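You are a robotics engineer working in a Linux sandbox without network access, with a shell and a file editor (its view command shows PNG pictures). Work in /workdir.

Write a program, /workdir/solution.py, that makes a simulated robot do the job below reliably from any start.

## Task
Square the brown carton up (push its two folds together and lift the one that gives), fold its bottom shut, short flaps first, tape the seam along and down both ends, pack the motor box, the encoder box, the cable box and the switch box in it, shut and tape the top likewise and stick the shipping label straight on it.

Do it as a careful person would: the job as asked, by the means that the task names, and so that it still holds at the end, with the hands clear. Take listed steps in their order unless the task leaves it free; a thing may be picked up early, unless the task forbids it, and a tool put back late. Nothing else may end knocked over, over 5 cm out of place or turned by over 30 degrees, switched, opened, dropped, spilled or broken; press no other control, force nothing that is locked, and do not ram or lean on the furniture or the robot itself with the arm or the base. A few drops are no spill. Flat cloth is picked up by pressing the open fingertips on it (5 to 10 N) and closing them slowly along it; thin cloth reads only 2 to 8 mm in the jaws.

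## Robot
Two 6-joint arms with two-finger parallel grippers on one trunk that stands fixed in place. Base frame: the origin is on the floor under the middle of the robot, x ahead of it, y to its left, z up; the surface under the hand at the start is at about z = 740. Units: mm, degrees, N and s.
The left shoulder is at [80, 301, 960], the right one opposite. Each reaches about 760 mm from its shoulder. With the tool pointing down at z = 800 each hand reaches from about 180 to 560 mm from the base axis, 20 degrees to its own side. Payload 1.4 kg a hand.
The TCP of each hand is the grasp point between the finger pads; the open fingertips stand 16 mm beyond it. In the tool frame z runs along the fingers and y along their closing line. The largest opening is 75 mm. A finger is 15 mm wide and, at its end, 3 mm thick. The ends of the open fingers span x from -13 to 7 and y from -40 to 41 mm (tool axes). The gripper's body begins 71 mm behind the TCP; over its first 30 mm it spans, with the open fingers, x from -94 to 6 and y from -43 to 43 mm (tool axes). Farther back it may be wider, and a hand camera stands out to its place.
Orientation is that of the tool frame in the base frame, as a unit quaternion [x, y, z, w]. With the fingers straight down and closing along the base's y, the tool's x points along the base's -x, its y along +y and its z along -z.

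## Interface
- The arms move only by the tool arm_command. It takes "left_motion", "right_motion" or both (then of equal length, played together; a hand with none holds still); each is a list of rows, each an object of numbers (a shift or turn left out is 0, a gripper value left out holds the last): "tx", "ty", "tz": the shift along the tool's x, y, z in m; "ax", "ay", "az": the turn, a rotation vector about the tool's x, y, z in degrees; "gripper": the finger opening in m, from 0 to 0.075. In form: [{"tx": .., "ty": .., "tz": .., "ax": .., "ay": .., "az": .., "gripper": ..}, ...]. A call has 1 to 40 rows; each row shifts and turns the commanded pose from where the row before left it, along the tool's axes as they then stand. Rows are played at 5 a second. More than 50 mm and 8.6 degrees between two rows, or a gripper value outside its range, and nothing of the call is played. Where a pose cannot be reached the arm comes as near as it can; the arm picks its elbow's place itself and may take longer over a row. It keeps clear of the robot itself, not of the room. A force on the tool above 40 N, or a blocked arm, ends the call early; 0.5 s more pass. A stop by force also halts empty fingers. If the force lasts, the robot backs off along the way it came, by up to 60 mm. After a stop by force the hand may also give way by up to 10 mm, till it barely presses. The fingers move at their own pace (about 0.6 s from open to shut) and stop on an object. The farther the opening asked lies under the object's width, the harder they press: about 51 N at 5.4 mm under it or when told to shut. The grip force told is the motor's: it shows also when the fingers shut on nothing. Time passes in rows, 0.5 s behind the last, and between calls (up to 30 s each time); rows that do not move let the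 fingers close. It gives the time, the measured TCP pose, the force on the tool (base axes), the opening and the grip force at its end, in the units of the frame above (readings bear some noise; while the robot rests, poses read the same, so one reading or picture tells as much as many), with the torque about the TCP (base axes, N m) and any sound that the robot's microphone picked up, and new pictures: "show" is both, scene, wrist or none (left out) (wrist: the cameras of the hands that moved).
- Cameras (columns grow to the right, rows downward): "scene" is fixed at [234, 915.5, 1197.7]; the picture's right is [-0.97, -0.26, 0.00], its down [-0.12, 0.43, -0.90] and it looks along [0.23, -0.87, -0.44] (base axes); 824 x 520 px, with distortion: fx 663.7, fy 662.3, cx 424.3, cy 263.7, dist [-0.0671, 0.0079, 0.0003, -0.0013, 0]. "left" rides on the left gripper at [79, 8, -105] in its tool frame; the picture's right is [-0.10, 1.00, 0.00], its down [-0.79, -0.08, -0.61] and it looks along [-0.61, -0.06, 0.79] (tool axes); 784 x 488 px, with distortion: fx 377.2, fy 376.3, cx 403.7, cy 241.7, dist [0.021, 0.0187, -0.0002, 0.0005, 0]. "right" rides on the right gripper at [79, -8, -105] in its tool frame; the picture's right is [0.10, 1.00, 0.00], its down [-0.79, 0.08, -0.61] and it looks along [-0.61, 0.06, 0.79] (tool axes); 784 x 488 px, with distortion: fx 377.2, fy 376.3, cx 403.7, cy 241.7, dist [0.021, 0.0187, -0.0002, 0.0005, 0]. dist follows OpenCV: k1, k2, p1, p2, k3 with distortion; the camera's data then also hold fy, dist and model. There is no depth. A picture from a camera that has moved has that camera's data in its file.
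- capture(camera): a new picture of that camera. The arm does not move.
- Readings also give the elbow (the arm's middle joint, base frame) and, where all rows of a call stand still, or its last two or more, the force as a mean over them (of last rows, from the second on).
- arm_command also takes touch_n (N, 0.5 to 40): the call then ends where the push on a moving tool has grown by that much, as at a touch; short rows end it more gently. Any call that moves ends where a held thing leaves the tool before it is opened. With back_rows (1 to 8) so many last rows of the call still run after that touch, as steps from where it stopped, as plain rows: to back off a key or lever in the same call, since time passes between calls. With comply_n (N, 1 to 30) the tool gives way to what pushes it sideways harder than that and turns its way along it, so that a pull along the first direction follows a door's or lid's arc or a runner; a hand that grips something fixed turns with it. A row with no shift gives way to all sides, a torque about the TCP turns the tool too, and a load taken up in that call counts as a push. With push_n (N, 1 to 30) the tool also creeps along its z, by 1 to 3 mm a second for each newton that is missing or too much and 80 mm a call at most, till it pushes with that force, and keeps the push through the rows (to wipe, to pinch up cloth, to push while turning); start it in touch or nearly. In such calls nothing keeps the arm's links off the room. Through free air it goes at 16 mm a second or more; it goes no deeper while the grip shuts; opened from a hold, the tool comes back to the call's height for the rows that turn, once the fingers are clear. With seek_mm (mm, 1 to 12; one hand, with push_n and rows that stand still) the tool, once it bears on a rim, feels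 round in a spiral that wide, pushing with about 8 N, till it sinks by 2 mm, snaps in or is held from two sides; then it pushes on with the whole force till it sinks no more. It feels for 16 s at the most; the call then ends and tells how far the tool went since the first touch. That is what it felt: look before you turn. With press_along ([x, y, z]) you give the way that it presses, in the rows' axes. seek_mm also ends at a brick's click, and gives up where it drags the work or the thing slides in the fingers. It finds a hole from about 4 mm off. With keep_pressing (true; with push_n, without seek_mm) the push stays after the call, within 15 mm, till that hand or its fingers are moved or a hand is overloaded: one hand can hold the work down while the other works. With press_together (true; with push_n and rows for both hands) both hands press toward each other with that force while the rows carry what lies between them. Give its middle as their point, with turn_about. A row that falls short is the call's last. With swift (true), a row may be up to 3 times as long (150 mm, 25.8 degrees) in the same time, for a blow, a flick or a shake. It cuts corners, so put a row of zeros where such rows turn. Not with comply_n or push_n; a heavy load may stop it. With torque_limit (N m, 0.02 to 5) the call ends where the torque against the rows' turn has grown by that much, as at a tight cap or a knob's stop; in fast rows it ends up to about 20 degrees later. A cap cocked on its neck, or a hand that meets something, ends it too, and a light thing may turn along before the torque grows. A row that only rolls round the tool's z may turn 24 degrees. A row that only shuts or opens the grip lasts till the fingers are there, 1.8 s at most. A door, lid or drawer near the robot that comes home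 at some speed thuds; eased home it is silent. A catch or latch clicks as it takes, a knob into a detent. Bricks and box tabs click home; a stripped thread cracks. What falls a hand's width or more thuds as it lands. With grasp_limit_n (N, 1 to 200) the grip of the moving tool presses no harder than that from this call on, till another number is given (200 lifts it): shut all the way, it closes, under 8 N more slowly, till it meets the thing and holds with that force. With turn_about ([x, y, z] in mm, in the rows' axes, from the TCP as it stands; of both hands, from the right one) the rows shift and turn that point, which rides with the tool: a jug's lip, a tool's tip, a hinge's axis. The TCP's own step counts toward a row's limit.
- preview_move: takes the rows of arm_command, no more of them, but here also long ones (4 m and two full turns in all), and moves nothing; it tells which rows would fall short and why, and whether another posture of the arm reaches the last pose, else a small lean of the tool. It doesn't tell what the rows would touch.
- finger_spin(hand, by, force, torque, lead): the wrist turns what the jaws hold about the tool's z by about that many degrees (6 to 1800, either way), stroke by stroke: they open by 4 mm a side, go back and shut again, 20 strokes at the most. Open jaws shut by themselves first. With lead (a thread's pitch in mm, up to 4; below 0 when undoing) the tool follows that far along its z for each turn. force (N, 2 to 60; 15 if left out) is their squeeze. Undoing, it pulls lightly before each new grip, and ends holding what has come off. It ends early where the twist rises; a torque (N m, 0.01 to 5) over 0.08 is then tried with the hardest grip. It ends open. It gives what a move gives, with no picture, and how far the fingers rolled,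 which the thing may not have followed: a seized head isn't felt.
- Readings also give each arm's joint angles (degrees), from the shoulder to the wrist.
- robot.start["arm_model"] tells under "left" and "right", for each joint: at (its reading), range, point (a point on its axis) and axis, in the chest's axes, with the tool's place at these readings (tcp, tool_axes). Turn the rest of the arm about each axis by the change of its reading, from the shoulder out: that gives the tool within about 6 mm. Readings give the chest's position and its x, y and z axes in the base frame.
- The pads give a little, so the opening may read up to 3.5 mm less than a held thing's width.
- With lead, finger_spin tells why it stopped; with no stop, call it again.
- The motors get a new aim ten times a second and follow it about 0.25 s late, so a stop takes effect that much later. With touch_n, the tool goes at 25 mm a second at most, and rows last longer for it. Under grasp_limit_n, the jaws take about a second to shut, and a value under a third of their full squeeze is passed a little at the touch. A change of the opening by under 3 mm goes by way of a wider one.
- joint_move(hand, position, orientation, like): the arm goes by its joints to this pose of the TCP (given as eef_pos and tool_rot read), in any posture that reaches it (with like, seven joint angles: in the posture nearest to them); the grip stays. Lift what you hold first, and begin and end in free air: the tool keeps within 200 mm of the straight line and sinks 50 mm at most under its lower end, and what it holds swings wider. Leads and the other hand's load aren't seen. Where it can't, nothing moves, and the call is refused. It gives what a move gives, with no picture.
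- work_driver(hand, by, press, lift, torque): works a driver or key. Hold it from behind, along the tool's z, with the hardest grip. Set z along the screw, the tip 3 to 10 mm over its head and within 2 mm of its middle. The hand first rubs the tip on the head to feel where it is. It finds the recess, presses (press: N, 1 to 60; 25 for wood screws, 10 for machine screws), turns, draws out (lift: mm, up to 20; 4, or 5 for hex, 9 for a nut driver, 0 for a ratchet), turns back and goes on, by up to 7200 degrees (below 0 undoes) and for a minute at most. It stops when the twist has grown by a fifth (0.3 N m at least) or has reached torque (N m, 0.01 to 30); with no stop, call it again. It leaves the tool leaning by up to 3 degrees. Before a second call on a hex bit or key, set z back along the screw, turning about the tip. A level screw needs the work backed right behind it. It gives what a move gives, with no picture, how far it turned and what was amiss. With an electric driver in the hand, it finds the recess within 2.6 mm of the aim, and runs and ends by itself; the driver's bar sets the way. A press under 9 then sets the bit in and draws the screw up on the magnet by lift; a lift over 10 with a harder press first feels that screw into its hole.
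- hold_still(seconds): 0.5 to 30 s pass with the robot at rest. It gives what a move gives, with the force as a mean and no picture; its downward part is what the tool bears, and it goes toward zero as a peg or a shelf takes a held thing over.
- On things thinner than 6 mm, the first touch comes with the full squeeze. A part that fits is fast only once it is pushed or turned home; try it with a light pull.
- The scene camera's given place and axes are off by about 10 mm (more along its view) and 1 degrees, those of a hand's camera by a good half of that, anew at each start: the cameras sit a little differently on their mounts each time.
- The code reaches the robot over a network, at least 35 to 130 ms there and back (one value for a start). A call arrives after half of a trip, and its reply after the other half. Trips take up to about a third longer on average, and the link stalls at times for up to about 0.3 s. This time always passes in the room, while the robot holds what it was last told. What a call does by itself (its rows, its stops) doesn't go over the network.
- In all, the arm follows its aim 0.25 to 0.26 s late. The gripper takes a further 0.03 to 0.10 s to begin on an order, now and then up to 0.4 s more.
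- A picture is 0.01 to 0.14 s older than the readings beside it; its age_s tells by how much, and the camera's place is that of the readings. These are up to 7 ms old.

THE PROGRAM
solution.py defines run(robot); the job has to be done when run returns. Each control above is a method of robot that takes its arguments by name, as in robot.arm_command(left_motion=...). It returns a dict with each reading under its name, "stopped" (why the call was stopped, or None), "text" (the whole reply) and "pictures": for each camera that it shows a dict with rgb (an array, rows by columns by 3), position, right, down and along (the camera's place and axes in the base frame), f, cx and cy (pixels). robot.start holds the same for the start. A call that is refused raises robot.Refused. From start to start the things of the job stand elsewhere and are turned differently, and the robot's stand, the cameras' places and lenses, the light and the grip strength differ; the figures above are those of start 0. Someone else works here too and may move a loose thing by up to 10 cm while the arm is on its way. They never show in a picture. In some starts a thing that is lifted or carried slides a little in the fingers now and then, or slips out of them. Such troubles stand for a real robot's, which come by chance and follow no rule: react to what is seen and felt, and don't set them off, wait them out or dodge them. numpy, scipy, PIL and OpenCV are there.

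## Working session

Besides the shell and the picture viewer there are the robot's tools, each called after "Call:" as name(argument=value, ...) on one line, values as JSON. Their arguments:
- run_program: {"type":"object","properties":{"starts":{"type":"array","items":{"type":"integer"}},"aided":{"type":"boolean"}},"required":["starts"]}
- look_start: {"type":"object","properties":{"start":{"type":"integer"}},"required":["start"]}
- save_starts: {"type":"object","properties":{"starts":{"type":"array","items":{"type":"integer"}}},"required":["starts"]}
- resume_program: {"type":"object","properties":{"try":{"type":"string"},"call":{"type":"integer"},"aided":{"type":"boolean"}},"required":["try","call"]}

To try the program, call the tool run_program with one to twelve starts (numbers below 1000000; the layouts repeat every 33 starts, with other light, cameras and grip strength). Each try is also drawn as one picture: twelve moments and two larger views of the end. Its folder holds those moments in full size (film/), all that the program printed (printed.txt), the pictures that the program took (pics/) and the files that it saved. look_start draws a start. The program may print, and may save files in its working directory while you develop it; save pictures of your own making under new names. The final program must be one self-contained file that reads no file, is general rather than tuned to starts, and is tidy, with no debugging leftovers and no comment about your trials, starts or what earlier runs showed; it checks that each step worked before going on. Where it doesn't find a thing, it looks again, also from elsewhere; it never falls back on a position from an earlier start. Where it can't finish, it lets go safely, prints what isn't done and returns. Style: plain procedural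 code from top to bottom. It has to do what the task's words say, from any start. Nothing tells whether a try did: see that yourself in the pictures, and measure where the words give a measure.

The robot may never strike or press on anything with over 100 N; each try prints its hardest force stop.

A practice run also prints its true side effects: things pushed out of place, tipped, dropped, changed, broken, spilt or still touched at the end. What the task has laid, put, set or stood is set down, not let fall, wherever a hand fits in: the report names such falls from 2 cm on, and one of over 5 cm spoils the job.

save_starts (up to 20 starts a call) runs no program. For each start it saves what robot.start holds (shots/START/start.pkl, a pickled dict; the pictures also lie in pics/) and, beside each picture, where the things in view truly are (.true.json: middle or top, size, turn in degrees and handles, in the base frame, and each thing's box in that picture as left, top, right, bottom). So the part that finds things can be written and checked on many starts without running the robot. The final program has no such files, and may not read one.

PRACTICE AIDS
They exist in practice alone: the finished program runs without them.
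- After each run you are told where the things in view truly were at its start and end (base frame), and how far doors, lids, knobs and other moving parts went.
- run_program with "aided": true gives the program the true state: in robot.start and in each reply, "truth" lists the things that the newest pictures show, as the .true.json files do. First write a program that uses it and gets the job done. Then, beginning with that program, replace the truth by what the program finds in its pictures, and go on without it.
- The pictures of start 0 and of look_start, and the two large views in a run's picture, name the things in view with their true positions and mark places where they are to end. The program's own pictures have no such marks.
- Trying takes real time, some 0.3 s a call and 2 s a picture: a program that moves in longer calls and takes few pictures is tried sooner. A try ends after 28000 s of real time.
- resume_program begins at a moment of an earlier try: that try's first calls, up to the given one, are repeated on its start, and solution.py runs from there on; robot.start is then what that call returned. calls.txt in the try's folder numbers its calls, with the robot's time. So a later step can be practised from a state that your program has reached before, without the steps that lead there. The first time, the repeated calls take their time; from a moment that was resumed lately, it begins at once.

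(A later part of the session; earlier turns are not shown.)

```bash
cd /workdir && wc -l src/*.py && cat tools/build.sh && cat src/motion.py
```

```text
  211 src/boxes.py
  244 src/carton.py
  130 src/dev.py
  238 src/find.py
  172 src/job.py
   57 src/label.py
  435 src/motion.py
  158 src/tape.py
  375 src/vision.py
 2020 total
#!/bin/bash
# build.sh [extra files]  -> dev build ; build.sh final -> production build
cd /workdir; S="src/motion.py src/vision.py src/find.py src/carton.py src/tape.py src/boxes.py src/label.py src/job.py"
if [ "$1" = final ]; then cat $S | grep -vE '^\s*dev(_[a-z]+)?\(' > solution.py; else cat $S src/dev.py "$@" > solution.py; fi; python3 -m py_compile solution.py
from contextlib import suppress

import cv2
import numpy as np
from scipy.spatial.transform import Rotation

# ---------------------------------------------------------------- geometry

X, Y, Z = np.eye(3)
DOWN = np.diag([-1.0, 1.0, -1.0])
TABLE = 740.0
SIDES = ("left", "right")
SIGN = {"left": 1.0, "right": -1.0}
OTHER = {"left": "right", "right": "left"}


class Failed(Exception):
    """A step of the job did not work."""


class OutOfReach(Failed):
    """The robot cut a move short to keep clear of itself."""


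def require(condition, trouble):
    if not condition:
        raise Failed(trouble)


def vec(*values):
    return np.array(values, float)


def unit(v):
    return v / np.linalg.norm(v)


def from_rotvec(degrees):
    return cv2.Rodrigues(np.radians(degrees))[0]


def turn(axis, degrees):
    return from_rotvec(axis * degrees)


def rotvec(R):
    return np.degrees(Rotation.from_matrix(R).as_rotvec())


def cross(a, b):
    return vec(a[1] * b[2] - a[2] * b[1], a[2] * b[0] - a[0] * b[2], a[0] * b[1] - a[1] * b[0])


def heading(degrees):
    return vec(np.cos(np.radians(degrees)), np.sin(np.radians(degrees)), 0)


def bearing(v):
    return np.degrees(np.arctan2(v[1], v[0]))


def wrap(degrees, period=360.0):
    return (degrees + period / 2) % period - period / 2


def tool(along, camera_side):
    """Tool orientation with the fingers along one direction and the camera toward another."""
    z = unit(np.asarray(along, float))
    x = unit(camera_side - z * np.dot(camera_side, z))
    return np.column_stack([x, cross(z, x), z])


def leaning(azimuth, tilt, roll=0):
    """Tool orientation with the fingers tilted from straight down toward an azimuth, the camera under them."""
    return turn(Z, azimuth) @ turn(Y, -tilt) @ DOWN @ turn(Z, roll)


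def shifted(pose, shift):
    return pose[0] + shift, pose[1]


def at(point, R, local=(0, 0, 13)):
    """The tool pose that puts a point given in the tool frame on a point of the room."""
    return np.asarray(point, float) - R @ np.asarray(local, float), R


# ---------------------------------------------------------------- arm model

SHOULDER = {"left": vec(60, 300, 960), "right": vec(60, -300, 960)}
UPPER_ARM, FOREARM, FOREARM_BEND, WRIST_LINK, HAND, TCP_OFFSET = 264.0, 252.2, 13.75, 74.0, 166.3, 44.0
FINGERTIP = vec(0, 0, 13)
JOINT_LOW = vec(-148, -88, 16, -88, -88, -118)
JOINT_HIGH = vec(148, 118, 175, 88, 88, 118)
JOINT_STIFFNESS = vec(80, 80, 80, 10, 10, 10)  # N m per radian
JOINT_SAG = vec(0, 0.11, 0.05, 0.55, 0.55, 0)  # degrees per N m that the motors do not read
# An arm's errors: the zeros of its joints, the place of its shoulder, its sag, and its camera's place and turn.
ZEROS, SEAT, SAG, CAMERA_PLACE, CAMERA_TURN = slice(0, 6), slice(6, 9), 9, slice(10, 13), slice(13, 16)

state = {}


def shoulder_of(side):
    return SHOULDER[side] + state["errors"][side][SEAT]


def unread(q, errors):
    """How much farther the joints have turned than their motors read."""
    upper, fore, slope, yaw = np.radians((q[1], q[1] + q[2] - FOREARM_BEND, q[1] + q[2] + q[3], q[4]))
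    wrist = (0.8 + 0.63 * np.cos(yaw)) * np.sin(slope)
    elbow = wrist + 4.45 * np.sin(fore)
    weight = vec(0, elbow + 7.25 * np.sin(upper), elbow, wrist, 0.63 * np.cos(slope) * np.sin(yaw), 0)
    return errors[ZEROS] + (1 + errors[SAG]) * JOINT_SAG * weight


def joints_for(side, p, R):
    """Azimuth, shoulder, elbow, pitch, yaw and roll for a tool pose; the elbow goes under its limit out of reach."""
    w = p - HAND * R[:, 2] - TCP_OFFSET * R[:, 0] - shoulder_of(side)
    azimuth = bearing(w)
    out, across, z = heading(azimuth), heading(azimuth + 90), R[:, 2]
    slope = (np.arctan2(z @ out, z[2]) + np.pi / 4) % (2 * np.pi) - np.pi / 4
    x0 = cross(across, np.sin(slope) * out + np.cos(slope) * Z)
    roll = np.arctan2(R[:, 0] @ cross(z, x0), R[:, 0] @ x0)
    a = w @ out - 20 - WRIST_LINK * np.sin(slope)
    b = w[2] - WRIST_LINK * np.cos(slope)
    c = (a * a + b * b - UPPER_ARM ** 2 - FOREARM ** 2) / (2 * UPPER_ARM * FOREARM)
    bend = np.arccos(np.clip(c, -1, 1))
    shoulder = np.degrees(np.arctan2(a, b) - np.arctan2(FOREARM * np.sin(bend), UPPER_ARM + FOREARM * np.cos(bend)))
    elbow = np.degrees(bend) + FOREARM_BEND
    return vec(azimuth, shoulder, elbow - 100 * max(c - 1, 0), np.degrees(slope) - shoulder - elbow,
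               np.degrees(np.arcsin(np.clip(z @ across, -1, 1))), np.degrees(roll))


def pose_for(side, q):
    def link(angle):
        return np.sin(np.radians(angle)) * heading(q[0]) + np.cos(np.radians(angle)) * Z

    slope = q[1] + q[2] + q[3]
    w = (shoulder_of(side) + 20 * heading(q[0]) + UPPER_ARM * link(q[1])
         + FOREARM * link(q[1] + q[2] - FOREARM_BEND) + WRIST_LINK * link(slope))
    R = turn(Z, q[0]) @ turn(Y, slope) @ turn(X, -q[4]) @ turn(Z, q[5])
    return w + HAND * R[:, 2] + TCP_OFFSET * R[:, 0], R


def margin(side, p, R):
    """Degrees that the tightest joint has left at a tool pose; negative out of reach."""
    q = joints_for(side, p, R) - state["errors"][side][ZEROS]
    return min((q - JOINT_LOW).min(), (JOINT_HIGH - q).min())


def give(side, q, push, local):
    """How far the joints give, in degrees, when a point of the tool pushes with a force."""
    places = [p + R @ local for p, R in (pose_for(side, q + step) for step in np.r_[np.zeros((1, 6)), 0.01 * np.eye(6)])]
    torques = (np.array(places[1:]) - places[0]) @ push / 1000 / np.radians(0.01)
    return np.degrees(torques / JOINT_STIFFNESS)


def pressing(side, pose, push, local=FINGERTIP):
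    """The pose to ask of the soft arm so that it stands at this pose while a point of the tool pushes with a force."""
    check_reach(side, [pose])
    q = joints_for(side, *pose)
    return pose_for(side, q + give(side, q, push, local))


# ---------------------------------------------------------------- motion

def read_pose(side):
    r = state["reading"]
    return np.array(r[side + "_eef_pos"], float), Rotation.from_quat(r[side + "_tool_rot"]).as_matrix()


def read_joints(side):
    a, s = state["reading"][side + "_joint angles"], SIGN[side]
    return vec(-s * a[0], a[1], a[3], a[4], s * (a[5] - 90), -s * a[6])


def measured(side):
    """Where the tool truly is: the motors' readings, corrected by the calibration."""
    q = read_joints(side)
    return pose_for(side, q + unread(q, state["errors"][side]))


def resync(side):
    state["aim"][side], state["sent"][side] = measured(side), read_pose(side)


def opening(side):
    return state["reading"][side + "_gripper_width"]


def force(side):
    r = state["reading"]
    return np.array(r.get(side + "_mean force", r[side + "_wrist_force"]), float)


def aim(side):
    return state["aim"][side]


def camera_axes(shot):
    return np.column_stack([shot["right"], shot["down"], shot["along"]])


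def begin(robot):
    state.update(robot=robot, reading=robot.start, aim={}, sent={}, room={}, mount={}, load=dict.fromkeys(SIDES),
                 errors={side: np.zeros(16) for side in SIDES}, carried={side: [] for side in SIDES},
                 greys={side: [] for side in SIDES}, box=None, gun_held=False)
    for side in SIDES:
        resync(side)
        (p, R), shot = pose_for(side, read_joints(side)), robot.start["pictures"][side]
        state["mount"][side] = R.T @ (shot["position"] - p), R.T @ camera_axes(shot)


def between(a, b, t):
    return a[0] + t * (b[0] - a[0]), a[1] @ from_rotvec(t * rotvec(a[1].T @ b[1]))


def check_reach(side, poses):
    for p, R in poses:
        require(margin(side, p, R) > -6, f"the {side} hand cannot reach {np.round(p)}")


def command_for(side, pose):
    """What to ask of the motors for a true tool pose, given the load in the hand and the calibration."""
    q, errors = joints_for(side, *pose), state["errors"][side]
    if state["load"][side]:
        q = q + give(side, q, *state["load"][side])
    return shifted(pose_for(side, np.clip(q - unread(q, errors), JOINT_LOW, JOINT_HIGH)), -errors[SEAT])


def step_between(a, b):
    return np.r_[a[1].T @ (b[0] - a[0]) / 1000, rotvec(a[1].T @ b[1])]


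def play(paths, grips=None, grip_at=0.0, **options):
    """Play one pose per row for each hand in paths."""
    for side, path in paths.items():
        check_reach(side, path)
    rows = {side: [] for side in paths}
    for poses in zip(*paths.values()):
        legs = {side: (state["sent"][side], command_for(side, pose)) for side, pose in zip(paths, poses)}
        steps = [step_between(*leg) for leg in legs.values()]
        parts = 1 + int(max(max(np.linalg.norm(s[:3]) / 0.0495, np.linalg.norm(s[3:]) / 8.5) for s in steps))
        for (side, (a, b)), pose in zip(legs.items(), poses):
            for k in range(parts):
                step = step_between(between(a, b, k / parts), between(a, b, (k + 1) / parts))
                rows[side].append(dict(zip(("tx", "ty", "tz", "ax", "ay", "az"), map(float, step))))
            state["aim"][side], state["sent"][side] = pose, b
    for side, width in (grips or {}).items():
        rows[side][int(grip_at * len(rows[side]))]["gripper"] = float(np.clip(width, 0, 75)) / 1000
    for first in range(0, len(rows[side]), 40):
        motions = {side + "_motion": rows[side][first:first + 40] for side in rows}
        state["reading"] = state["robot"].arm_command(**motions, **options)
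        why = state["reading"]["stopped"]
        if why or "out of reach" in state["reading"]["text"]:
            for side in paths:
                resync(side)
            raise Failed(f"a move was stopped: {why}") if why else OutOfReach("an arm could not go where it was sent")


def move(speed=200, spin=39, grips=None, **arguments):
    """Move hands in straight lines through their waypoints, in step; speed in mm/s, spin in degrees/s."""
    ways = {side: arguments.pop(side) for side in SIDES if side in arguments}
    ways = {side: [aim(side)] + (way if isinstance(way, list) else [way]) for side, way in ways.items()}
    paths = {side: [] for side in ways}
    for k in range(1, max(map(len, ways.values()))):
        legs = {side: (way[min(k - 1, len(way) - 1)], way[min(k, len(way) - 1)]) for side, way in ways.items()}
        seconds = max(max(np.linalg.norm(b[0] - a[0]) / speed, np.linalg.norm(rotvec(a[1].T @ b[1])) / spin)
                      for a, b in legs.values())
        count = max(1, int(np.ceil(seconds * 5)))
        for side, (a, b) in legs.items():
            paths[side] += [between(a, b, (i + 1) / count) for i in range(count)]
    play(paths, grips, **arguments)


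def grip(rows=1, **widths):
    options = {key: widths.pop(key) for key in list(widths) if key not in SIDES}
    play({side: [aim(side)] * rows for side in widths}, widths, **options)


def both(poses):
    """Waypoints for move, from a list of poses by hand."""
    return {side: [pose[side] for pose in poses] for side in poses[0]}


def wait(seconds):
    state["reading"] = state["robot"].hold_still(seconds=seconds)


def tip(side, local=FINGERTIP):
    p, R = measured(side)
    return p + R @ local


def picture(camera):
    return state["robot"].capture(camera=camera)["pictures"][camera]


# ---------------------------------------------------------------- free paths
# Arms, hands and what they carry are sets of balls (x, y, z, radius); the things in the room are upright blocks.

FINGER_BALLS = [(-4, 0, 6, 10), (-3, 3, -12, 11), (-26, 3, -14, 11), (-4, 6, -32, 13), (-26, 6, -32, 13), (-46, 6, -34, 12),
                (-6, 8, -54, 15), (-36, 8, -54, 15), (-64, 8, -55, 14)]
HAND_BALLS = ([(x, y, -86, 21) for x in (-10, -44, -78) for y in (-27, 0, 27)] + [(-44, 0, z, 33) for z in (-120, -150, -180)]
              + [(84, 0, -112, 28), (50, 0, -120, 11), (20, 0, -127, 11)])
REST = {"left": (vec(290, 330, 1040), leaning(-25, 25)), "right": (vec(290, -330, 1040), leaning(25, 25))}
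FIXTURES = {"table": (vec(500, 0, 0), 0, 600, 900, TABLE), "platform": (vec(0, 0, 0), 0, 156, 430, 890),
            **{side + " shoulder": (SHOULDER[side], 0, 46, 46, 1000) for side in SIDES}}


def body(side, joints, widths):
    """The balls of one arm for each row of joint angles and finger openings."""
    a = np.radians(joints)
    slope = a[:, 1] + a[:, 2] + a[:, 3]

    def link(angle):
        return np.column_stack([np.sin(angle) * np.cos(a[:, 0]), np.sin(angle) * np.sin(a[:, 0]), np.cos(angle)])

    shoulder = shoulder_of(side) + 20 * link(np.full(len(a), np.pi / 2))
    elbow = shoulder + UPPER_ARM * link(a[:, 1])
    bend = elbow + FOREARM * link(a[:, 1] + a[:, 2] - np.radians(FOREARM_BEND))
    wrist = bend + WRIST_LINK * link(slope)
    links = ([shoulder + t * (elbow - shoulder) for t in (0.5, 0.75, 1)]
             + [bend - back * link(a[:, 1] + a[:, 2]) for back in range(0, 246, 35)]
             + [(bend + wrist) / 2] + [wrist + out * link(slope - np.pi / 2) for out in (0, 25, 50, 72)])
    R = (Rotation.from_euler("ZYX", np.column_stack([a[:, 0], slope, -a[:, 4]])) * Rotation.from_rotvec(a[:, 5:] * Z)).as_matrix()
    hand = np.array([(x, s * y, z, r) for x, y, z, r in FINGER_BALLS for s in (1, -1)] + HAND_BALLS + state["carried"][side], float)
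    spread = np.r_[np.tile((0.5, -0.5), len(FINGER_BALLS)), np.zeros(len(hand) - 2 * len(FINGER_BALLS))]
    local = hand[:, :3] + vec(TCP_OFFSET, 0, HAND) + np.outer(widths, spread)[..., None] * Y
    placed = wrist[:, None] + local @ R.transpose(0, 2, 1)
    return np.concatenate([placed, np.stack(links, 1)], 1), np.r_[hand[:, 3], [38] * 12, [33] * 4]


def gaps_to(blocks, points, radii):
    """For each row of balls, how far it stays from each block (middle, yaw, half length, half width, top)."""
    gaps = []
    for middle, yaw, half_length, half_width, top in blocks:
        d = points - middle
        over = np.stack([abs(d @ heading(yaw)) - half_length, abs(d @ heading(yaw + 90)) - half_width, points[..., 2] - top])
        gaps.append((np.linalg.norm(np.maximum(over, 0), axis=0) + np.minimum(over.max(0), 0) - radii).min(1))
    return np.column_stack(gaps)


def room_gaps(points, radii, ignore=()):
    return gaps_to([block for name, block in {**FIXTURES, **state["room"]}.items() if name not in ignore], points, radii)


def fits(side, poses, width, ignore=(), gap=-2.0):
    """Whether a hand reaches all these poses without touching anything but the things named."""
    if any(margin(side, *pose) < 2 for pose in poses):
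        return False
    joints = np.array([joints_for(side, *pose) for pose in poses])
    return room_gaps(*body(side, joints, np.full(len(poses), width)), ignore).min() > gap


def gaps_along(joints, widths, moving):
    bodies = {side: body(side, joints[side], widths[side]) for side in SIDES}
    (a, ra), (b, rb) = bodies.values()
    squares = (a * a).sum(2)[:, :, None] + (b * b).sum(2)[:, None] - 2 * a @ b.transpose(0, 2, 1)
    between_arms = (np.sqrt(np.maximum(squares, 0)) - ra[:, None] - rb).min((1, 2))
    return np.column_stack([between_arms] + [room_gaps(*bodies[side]) for side in moving])


def free_path(ends, widths, moving, clearance=24.0):
    """Joint angles from start to goal for both arms, bent by a random search till they clear the room and each other."""
    t = np.linspace(0, 1, 41)
    waves = np.sin(np.pi * np.outer(t, (1, 2, 3)))

    def path(bends):
        joints = {side: a + np.outer(t, b - a) for side, (a, b) in ends.items()}
        for side, bend in zip(moving, bends):
            low, high = JOINT_LOW + state["errors"][side][ZEROS] + 1, JOINT_HIGH + state["errors"][side][ZEROS] - 1
            joints[side] = np.clip(joints[side] + waves @ bend, np.minimum(low, joints[side]), np.maximum(high, joints[side]))
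        return joints

    bends = np.zeros((len(moving), 3, 6))
    gaps = gaps_along(path(bends), widths, moving)
    needed = np.minimum(clearance, np.minimum(gaps[0] - 2 + 60 * t[:, None], gaps[-1] - 2 + 60 * (1 - t[:, None])))

    def judge(bends):
        joints = path(bends)
        lack = np.maximum(needed - gaps_along(joints, widths, moving), 0)
        return lack.sum() + 0.03 * sum(np.linalg.norm(np.diff(joints[side], axis=0), axis=1).sum() for side in moving), lack.max()

    (best, lack), random, spare = judge(bends), np.random.default_rng(0), 0
    for _ in range(2500):
        if lack < 1 and spare <= 0:
            break
        trial = bends * random.choice((1, 1, 0.9)) + (random.normal(size=bends.shape) * random.choice((2, 6, 18))
                                                      * (random.random(bends.shape) < 0.3) / vec(1, 2, 3)[:, None])
        spare = 80 if lack >= 1 else spare - 1
        cost, trial_lack = judge(trial)
        if cost < best:
            bends, best, lack = trial, cost, trial_lack
    require(lack < clearance - 4, "no free path for the arms")
    return path(bends)


def swing(grips=None, **goals):
    """Move hands to their goals on a path that keeps clear of everything."""
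    for side, goal in goals.items():
        check_reach(side, [goal])
    starts = {side: joints_for(side, *(aim(side) if side in goals else measured(side))) for side in SIDES}
    ends = {side: (starts[side], joints_for(side, *goals[side]) if side in goals else starts[side]) for side in SIDES}
    widths = {side: (opening(side), (grips or {}).get(side, opening(side))) for side in SIDES}
    widths = {side: np.repeat((a, max(a, b), b), (12, 25, 4)) for side, (a, b) in widths.items()}
    joints = free_path(ends, widths, list(goals))
    ways = {side: [pose_for(side, q) for q in joints[side][1:-1]] + [goals[side]] for side in goals}
    paths, last = {side: [] for side in ways}, {side: aim(side) for side in ways}
    for k in range(40):
        steps = [step_between(last[side], way[min(k + 1, 39)]) for side, way in ways.items()]
        if k == 39 or any(np.linalg.norm(s[:3]) > 0.046 or np.linalg.norm(s[3:]) > 8 for s in steps):
            for side, way in ways.items():
                paths[side].append(way[k])
                last[side] = way[k]
    play(paths, grips, grip_at=0.35)


def rest(*sides):
    swing(**{side: REST[side] for side in sides or SIDES})


def get_clear():
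    """Draw both hands back and up from whatever they may touch."""
    for side in SIDES:
        resync(side)
    for back, up in ((25, 10), (25, 45), (0, 60)):
        for side in SIDES:
            p, R = aim(side)
            pose = p - back * (not state["carried"][side]) * R[:, 2] + up * Z, R
            if p[2] < 1040 and margin(side, *pose) > 0:
                with suppress(Failed):
                    move(speed=120, **{side: pose})
    for side in SIDES:
        with suppress(Failed):
            rest(side)
```

```bash
cd /workdir && cat src/carton.py
```

```text
# ---------------------------------------------------------------- squaring and moving the carton

LONG, WIDE = 240.0, 170.0  # from fold to fold
SQUARE_YAW, TAPING_YAW = -90.0, -35.0


def axes_of(yaw):
    """Level directions along the carton's length (to the robot's right) and across it (away from the robot)."""
    return heading(yaw), heading(yaw + 90)


def require_held(span, local=FINGERTIP):
    """Check that the fingertips stand as far apart as the carton between them is long."""
    apart = np.linalg.norm(tip("right", local) - tip("left", local))
    dev_note('apart', apart, span)
    require(abs(apart - span) < 20, "the hands did not get hold of the carton")


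def reaching(side, spot, R, axis, local=FINGERTIP):
    """The pose at a spot, leant about an axis as far as the arm's reach calls for."""
    poses = [at(spot, turn(axis, lean) @ R, local) for lean in range(0, 41, 2)]
    return max(poses, key=lambda pose: min(margin(side, *pose), 14))


def squeeze_poses(fold, yaw, angle, push, straddle=False, gap=0.0, lift=0.0):
    """Both hands on the carton's two folds, with the short walls raised to an angle; fold is the left one."""
    u, frame, rise = heading(yaw), turn(Z, yaw + 90), np.clip((angle - 15) / 45, 0, 1)
    corner = fold + LONG * u + WIDE * (np.cos(np.radians(angle)) * u + np.sin(np.radians(angle)) * Z)
    along = unit(corner - fold)
    spot = fold - (3 + 2 * rise + gap) * u + (7 * rise - 5 + lift) * Z
    left = pressing("left", reaching("left", spot, frame @ turn(X, -12 - 24 * rise) @ DOWN, u), push * along - Z)
    if straddle:
        outer = vec(0, -37.5, 14)
        spot = corner + (6 - 10 * np.clip((90 - angle) / 20, 0, 1)) * u - 15 * Z
        return {"left": left, "right": pressing("right", at(spot, frame @ turn(X, 20) @ leaning(0, 25), outer), -push * along, outer)}
    spot = corner + (6 + gap) * u + (lift - 9 - 6 * rise) * Z
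    return {"left": left, "right": pressing("right", reaching("right", spot, frame @ turn(X, 5 + 10 * rise) @ DOWN, u), -push * along)}


def opening_push(angle):
    return min(22.0, 4.0 / np.sin(np.radians(angle)))


def left_fold(middle, yaw):
    return middle - (LONG + WIDE) / 2 * heading(yaw) + 4 * Z


def crack_open(middle, yaw):
    """Push the two folds of the flat carton together and lift the right one, which gives."""
    fold = left_fold(middle, yaw)
    swing(grips={"left": 0, "right": 0}, **squeeze_poses(fold, yaw, 1.4, 0, gap=9, lift=110))
    require_still_there(SIDES, FLAT_CARTON, "card", middle, yaw, "carton")
    move(**squeeze_poses(fold, yaw, 1.4, 0, gap=9, lift=14))
    move(speed=30, **squeeze_poses(fold, yaw, 1.4, 0, gap=9, lift=-3))
    move(speed=50, **squeeze_poses(fold, yaw, 1.4, 6))
    require_held(419)
    move(speed=70, **both([squeeze_poses(fold, yaw, angle, push) for angle, push in ((7.5, 6), (7.5, 22))]))


def on_the_way(fold, yaw, angle):
    """The left fold's place and the carton's yaw as it is squared and slid to its station."""
    goal = state["square"] - LONG / 2 * heading(SQUARE_YAW) + 4 * Z
    return fold + (goal - fold) * np.clip((angle - 20) / 60, 0, 1), yaw + (SQUARE_YAW - yaw) * np.clip((angle - 45) / 45, 0, 1)


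def raise_walls(fold, yaw):
    """Raise the short walls while sliding the carton to the station, and bend them past square so that they stay."""
    goal, _ = on_the_way(fold, yaw, 90)
    for angles, span in (((9, 11, 14, 17, 20, 25, 30, 35, 40, 45), 388), (range(50, 91, 5), 297)):
        move(speed=80, **both([squeeze_poses(*on_the_way(fold, yaw, angle), angle, opening_push(angle)) for angle in angles]))
        dev('arc')
        require_held(span)
    wait(2)
    back = [squeeze_poses(goal, SQUARE_YAW, angle, push) for angle, push in ((70, 1.5), (50, 0.5), (35, 0), (20, 0))]
    move(speed=150, **both(back))
    dev('back')
    seat = squeeze_poses(goal, SQUARE_YAW, 30, 0, True)
    move(right=[shifted(aim("right"), vec(0, -15, 60)), shifted(seat["right"], vec(0, -15, 80))])
    grip(2, right=75)
    move(speed=100, right=shifted(seat["right"], vec(0, -10, 0)))
    dev('seat')
    move(speed=120, **both([squeeze_poses(goal, SQUARE_YAW, angle, 3, True) for angle in (35, 45, 55, 65, 75, 85, 94)]))
    dev('94')

    def on_top(angle, down, along=0.0):
        u, inner = heading(SQUARE_YAW), vec(0, 39, 14)
        spot = goal + (LONG - 68) * u + WIDE * (np.cos(np.radians(angle)) * u + np.sin(np.radians(angle)) * Z) + 3 * Z
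        R = turn(X, np.interp(angle, (94, 125), (20, 3))) @ leaning(0, 25)
        return pressing("right", at(spot, R, inner), -down * Z - along * u, inner)

    move(speed=60, right=on_top(94, 7, 2))
    move(left=[shifted(aim("left"), vec(0, 30, 50)), shifted(aim("left"), vec(0, 130, 150))])
    dev('top')
    move(speed=100, right=[on_top(100, 7, 1.5), on_top(110, 6.5, 0.5), on_top(120, 5), on_top(128, 5), on_top(135, 5)])
    dev('135')
    wait(3)
    move(speed=100, right=[on_top(125, 2), on_top(112, 1), on_top(100, 0), shifted(on_top(90, 0), 50 * Z)])


def wall_hold(side, point, yaw, spread, pitch, gap=0.0, push=0.0):
    """Open fingertips on a short wall; the fingers are spread from its normal and pitched about it."""
    u, v = axes_of(yaw)
    n, a, b, ends = SIGN[side] * u, np.radians(spread), np.radians(pitch), vec(7, 0, 14)
    R = tool(np.cos(a) * n + np.sin(a) * (np.cos(b) * v - np.sin(b) * Z), n)
    return pressing(side, at(point - (LONG / 2 + 4 + gap) * n, R, ends), push * (n + 0.1 * Z), ends)


def quarter_turn(middle, yaw, below, ahead, grasp):
    """Take the carton by its short walls and roll it away from the robot by 90 degrees, onto the station.

    below and ahead tell how far it reaches from its walls' middle, grasp where it is held (ahead, up)."""
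    def hold(t, lift=0.0, gap=0.0, push=0.0, ease=0.0):
        a, heading_now = np.radians(90 * t), yaw + (SQUARE_YAW - yaw) * t
        point = middle + (state["square"] - middle) * t + (below * np.cos(a) + ahead * np.sin(a) + lift) * Z
        point = point + turn(heading(heading_now), -90 * t) @ (grasp[0] * heading(heading_now + 90) + grasp[1] * Z)
        spread = 34 + 14 * t * (ahead < 60)
        return {side: wall_hold(side, point, heading_now, spread, 30 + 90 * t - ease, gap, push) for side in SIDES}

    swing(grips={"left": 75, "right": 75}, **hold(0, 60, 55))
    move(**hold(0, 0, 28))
    move(speed=60, **hold(0, push=6))
    dev('held')
    require_held(248, vec(7, 0, 14))
    move(speed=120, spin=30, **both([hold(t, 22, push=6) for t in np.linspace(0, 1, 13)]))
    move(speed=40, **hold(1, -3, push=6))
    dev('down')
    move(speed=80, **both([hold(1, 0, 25), hold(1, 25, 55, ease=15), hold(1, 90, 90, ease=45)]))


def slide(middle, yaw, goal, goal_yaw, height, drag=0.7, squeeze=6):
    """Slide the standing carton to another place and heading between two closed fingertips."""
    def hold(t, gap=0.0, push=0.0):
        u, v = axes_of(yaw + (goal_yaw - yaw) * t)
        poses = {}
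        for side, spread, pitch, roll in (("left", 55, 95, 90), ("right", 62, 42, -60)):
            n, a, b = SIGN[side] * u, np.radians(spread), np.radians(pitch)
            R = tool(np.cos(a) * n + np.sin(a) * (np.cos(b) * v - np.sin(b) * Z), n) @ turn(Z, roll)
            spot = middle + (goal - middle) * t + (height - TABLE) * Z - (LONG / 2 + 6 + gap) * n
            poses[side] = pressing(side, at(spot, R), push * n - (t > 0) * (push > 0) * drag * SIGN[side] * np.sign(goal_yaw - yaw) * v)
        return poses

    swing(grips={"left": 0, "right": 0}, **hold(0, 28))
    move(speed=50, **both([hold(0, -4), hold(0, push=2), hold(0, push=squeeze)]))
    require_held(252)
    move(speed=90, spin=25, **both([hold(t, push=squeeze) for t in np.linspace(0, 1, 9)[1:]]))
    dev('slid')
    move(speed=80, **hold(1, 26))


# ---------------------------------------------------------------- flaps

def on_flap(hinge, inward, angle, radius, gap):
    """A point off the outer face of a flap that is bent in by an angle, and that face's normal."""
    a = np.radians(angle)
    normal = np.sin(a) * Z - np.cos(a) * inward
    return hinge + radius * (np.sin(a) * inward + np.cos(a) * Z) + gap * normal, normal


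def bending(angle):
    """The share of its full resistance that a flap puts up at an angle."""
    return min(1.0, (angle + 2) / 17)


def fold_short_flaps(middle, yaw, top, packed):
    """Bend the short flaps far in and hold them, so that they spring back to about level; boxes stop the right one early."""
    u, _ = axes_of(yaw)

    def hands(angle, push=0.0, radius=58, gap=8):
        poses = {}
        for side in SIDES:
            n, own = SIGN[side] * u, min(angle, 107) if packed and side == "right" else angle
            tilt = np.radians(np.interp(own, (90, 150), (30, 16)))
            spot, normal = on_flap(middle + (top - 6.5 - TABLE) * Z - LONG / 2 * n, n, own, radius, gap)
            poses[side] = pressing(side, at(spot, tool(np.sin(tilt) * n - np.cos(tilt) * Z, -n), (-3, 0, 13)),
                                   -push * normal - 5 * (own < angle and push > 0) * Z)
        return poses

    swing(grips={"left": 0, "right": 0}, **hands(0, radius=85, gap=65))
    move(**hands(0, gap=22))
    move(speed=100, **both([hands(angle, 4.3 * bending(angle)) for angle in (0, *np.linspace(15, 154, 10))]))
    dev('short')
    wait(5)
    move(speed=120, **both([hands(angle) for angle in (134, 112, 90, 70)] + [hands(45, radius=75, gap=35)]))
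    move(**{side: shifted(aim(side), vec(0, 90 * SIGN[side], 30)) for side in SIDES})


def far_flap_pose(middle, yaw, top, angle, push=0.0, along=-45, radius=66, gap=3, width=44):
    """The left hand astride the far flap: the pad of its outer finger bends it, the other lands on the near flap."""
    u, v = axes_of(yaw)
    spot, normal = on_flap(middle + (top - 2.5 - TABLE) * Z + along * u + 86.5 * v, -v, angle, radius, gap)
    return pressing("left", at(spot - width / 2 * v, leaning(yaw, 40)), -push * normal)


def fold_long_flaps(middle, yaw, top, packed):
    """Shut the near flap, then the far one; the left hand stays to hold both.

    While the near one is pushed, the left hand braces the empty carton at its far flap. On the packed carton it
    presses the right short flap, which would stand in the way, down on the boxes."""
    u, v = axes_of(yaw)

    def near(angle, push=0.0, radius=62, gap=5, pull=0.0, tilt=50 if packed else 40):
        spot, normal = on_flap(middle + (top - 2.5 - TABLE) * Z + 12 * u - 86.5 * v, v, angle, radius, gap)
        return pressing("right", at(spot, leaning(yaw + 101, tilt, 40)), pull * v - push * normal)

    def near_held(push=17.0, pull=0.0):
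        return near(90, push, gap=2, pull=pull, tilt=39)

    def far(angle, push=0.0, **how):
        return far_flap_pose(middle, yaw, top, angle, push, **how)

    def brace(push=0.0, radius=45, gap=3):
        return far(0, push, along=10, radius=radius, gap=gap, width=60)

    def hold_down(angle, push=0.0, gap=5):
        spot, _ = on_flap(middle + (top - 6.5 - TABLE) * Z + LONG / 2 * u + 36 * v, -u, angle, 62, gap)
        return pressing("left", at(spot, leaning(yaw, 29), (-3, 0, 13)), -push * Z)

    angles = (0, 8, 16, 24, 32, 40, 50, 60, 70, 80, 90)
    pushes = [near(a, 7.5 * bending(a)) for a in angles[:-2]] + [near(80, 9, gap=3), near(90, 11, gap=2)]
    if packed:
        swing(grips={"left": 0, "right": 0}, left=shifted(hold_down(60), 85 * Z), right=near(0, radius=100, gap=50))
        move(speed=130, left=hold_down(60, gap=20), right=near(0, gap=20))
        move(speed=70, left=[hold_down(70, 2), hold_down(90, 4), hold_down(106, 17)])
        move(speed=60, right=pushes)
        move(speed=130, left=[hold_down(95), shifted(hold_down(90), 110 * Z)])
        move(left=far(0, radius=125, gap=14), grips={"left": 44})
        move(speed=110, left=far(0, radius=61, gap=12), right=near_held())
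    else:
        swing(grips={"left": 60, "right": 0}, left=brace(radius=135, gap=22), right=near(0, radius=100, gap=50))
        move(left=brace(gap=22), right=near(0, gap=20))
        move(speed=60, left=[brace(max(7 * bending(a) * np.cos(np.radians(a + 12)), 0.7)) for a in angles], right=pushes)
        move(speed=110, left=[far(0, along=10, gap=10), far(0, gap=10)], right=near_held(), grips={"left": 44})
    dev('near90')
    angles = (0, 8, 16, 26, 38, 50, 65, 80)
    move(speed=70, left=[far(a, 8.5 * bending(a)) for a in angles],
         right=[near_held(pull=7 * bending(a) * np.cos(np.radians(a))) for a in angles])
    dev('far80')
    move(speed=60, left=far(90, 18, gap=2))
    dev_note('held flaps', tip("left")[2] - top, tip("right")[2] - top)
    require(max(tip(side)[2] for side in SIDES) < top + 16, "the long flaps did not go down")
    off = near_held(0)
    move(speed=150, right=[off, shifted(off, 40 * Z - 20 * v), shifted(off, 70 * Z - 150 * v)])
```

```bash
cd /workdir && cat src/job.py
```

```text
# ---------------------------------------------------------------- the job

def station(xs, y, yaw, half_width):
    """The first of these places at which the carton keeps clear of the instruction board."""
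    rim = block(np.linspace(-124, 124, 9), np.linspace(-half_width, half_width, 9), (20,))
    x = next((x for x in xs if gaps_to([state["room"]["board", 0]], placed(rim, (x, y, yaw))[None], 0).min() > 12), xs[-1])
    return vec(x, y, TABLE)


def plan_room():
    """Choose where the carton is to stand, and note which part of the table it and the hands need."""
    middle, yaw = state["carton"]
    state["square"] = station(np.arange(np.clip(middle[0] - 45, 400, 435), 355, -5), 20, SQUARE_YAW, 136)
    for end, x in (("bottom", 405), ("top", 430)):
        state[end] = station(np.arange(x, x - 35, -5), -10, TAPING_YAW, 89)
    state["needed"] = [(vec(600, -200, 0), 0, 500, 375, 900), (state["square"] + vec(25, 135, 0), 0, 65, 140, 900)]
    for angle in (2, 30, 45, 60, 75, 90):
        (fold, heading_now), length = on_the_way(left_fold(middle, yaw), yaw, angle), LONG + WIDE * np.cos(np.radians(angle))
        u, v = axes_of(heading_now)
        state["needed"] += [(fold + length / 2 * u, heading_now, length / 2 + 4 * (angle > 2), 134 + 8 * (angle > 2), 900),
                            (fold - 24 * u + 15 * v, heading_now, 26, 45, 900)]
    state["needed"].append((middle + 225 * heading(yaw), yaw, 22, 40, 900))


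def make_gun_ready():
    for _ in range(3):
        find_gun(state["room"]["roll"][0])
        dev_gun()
        if gun_is_ready(*state["gun"]):
            return
        shift_gun(*gun_parking())
    raise Failed("the tape gun does not stay where it is put")


def put_gun_back():
    goal, goal_yaw = state["gun_at_first"]
    for _ in range(3):
        find_gun(state["room"]["roll"][0])
        dev_gun()
        if np.linalg.norm(state["gun"][0] - goal) < 20 and abs(state["gun"][1] - goal_yaw) < 10:
            return
        shift_gun(goal, goal_yaw)
    raise Failed("the tape gun does not stay where it is put")


def make_room():
    """Move the tape gun and the boxes out of the way of the carton."""
    plan_room()
    rest("left")
    make_gun_ready()
    rest("right")
    for _ in range(12):
        names = [name for name in BOX_SIZE if in_the_way(name, *state["room"][name][:2])]
        if not names:
            return
        move_a_box(names)
    raise Failed("the boxes are still in the way")


def square_up():
    middle, yaw = carton()
    crack_open(middle, yaw)
    raise_walls(left_fold(middle, yaw), yaw)
    note_carton("a tube", state["square"], SQUARE_YAW)
    carton()


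def turn_over(after, below, ahead, grasp):
    quarter_turn(*carton(), below, ahead, grasp)
    note_carton(after, state["square"], SQUARE_YAW)
    carton()


def bring_to(station_name):
    """Slide the standing carton to a station."""
    goal, goal_yaw = state[station_name], SQUARE_YAW if station_name == "square" else TAPING_YAW
    off, turned = (25, 6) if station_name == "square" else (14, 3.5)
    for _ in range(4):
        middle, yaw = carton()
        if np.linalg.norm(middle - goal) < off and abs(yaw - goal_yaw) < turned:
            return
        slide(middle, yaw, goal, goal_yaw, *((812, 1.5, 9) if state["packed"] else (890, 0.7, 6)))
        note_carton(state["stage"], goal, goal_yaw)
    raise Failed("the carton does not go where it is pushed")


def fold_short(end, top):
    bring_to("square")
    fold_short_flaps(*carton(), top, end == "top")
    note_carton(f"half shut at the {end}", *state["carton"])
    carton()


def shut_and_tape(end, top):
    make_gun_ready()
    bring_to(end)
    fold_long_flaps(*carton(), top, end == "top")
    note_carton(f"shut at the {end}", *state["carton"])
    find_carton(state["stage"], sides=["right"])
    take_gun()
    lay_tape(*state["carton"], top)
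    note_carton(state["stage"], *state["carton"])
    rest("left")
    lay_gun_down()
    carton()


def pack(name):
    bring_to("square")
    rest("right")
    for _ in range(8):
        taking = best_grasp(name, *state["room"][name][:2], PACKING_GRASPS)
        if taking is None:
            move_a_box([name])
        elif pick_box(name, *taking):
            lower_into_carton(name, taking[1])
            note_carton(state["stage"], *state["carton"])
            return
    raise Failed(f"the {name} cannot be taken up")


def stick_label():
    bring_to("square")
    rest("left")
    lay_label(*state["carton"], take_label())
    note_carton(state["stage"], *state["carton"])
    carton()


JOB = [("finding the things", survey), ("making room", make_room), ("squaring the carton", square_up),
       ("turning its bottom up", turn_over, "open at the bottom", 89, 136, (0, 20)),
       ("folding the short bottom flaps", fold_short, "bottom", INVERTED_TOP),
       ("shutting and taping the bottom", shut_and_tape, "bottom", INVERTED_TOP),
       ("sliding the carton back", bring_to, "square"),
       ("turning it on its side", turn_over, "lying on its side", 136, 89, (-20, 0)),
       ("turning it upright", turn_over, "open at the top", 89, 54, (-30, 25)),
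       *((f"packing the {name}", pack, name) for name in BOX_SIZE),
       ("folding the short top flaps", fold_short, "top", UPRIGHT_TOP),
       ("shutting and taping the top", shut_and_tape, "top", UPRIGHT_TOP),
       ("putting the tape gun back", put_gun_back), ("sticking the label on", stick_label), ("clearing the hands", rest)]


def let_go():
    """Put down what the hands hold and take them out of the way."""
    get_clear()
    with suppress(Failed):
        if state["gun_held"]:
            lay_gun_down()
        find_boxes_again()
    state["seen"] = False


def persist(step, *arguments):
    for _ in range(3):
        try:
            step(*arguments)
            return True
        except Failed as trouble:
            print(f"Trouble: {trouble}.")
            let_go()
    return False


def run(robot):
    begin(robot)
    for k, (_, *step) in enumerate(JOB):
        if not persist(*step):
            print("Not done: " + "; ".join(name for name, *_ in JOB[k:]) + ".")
            return
    print("The carton is packed, taped and labelled.")
```

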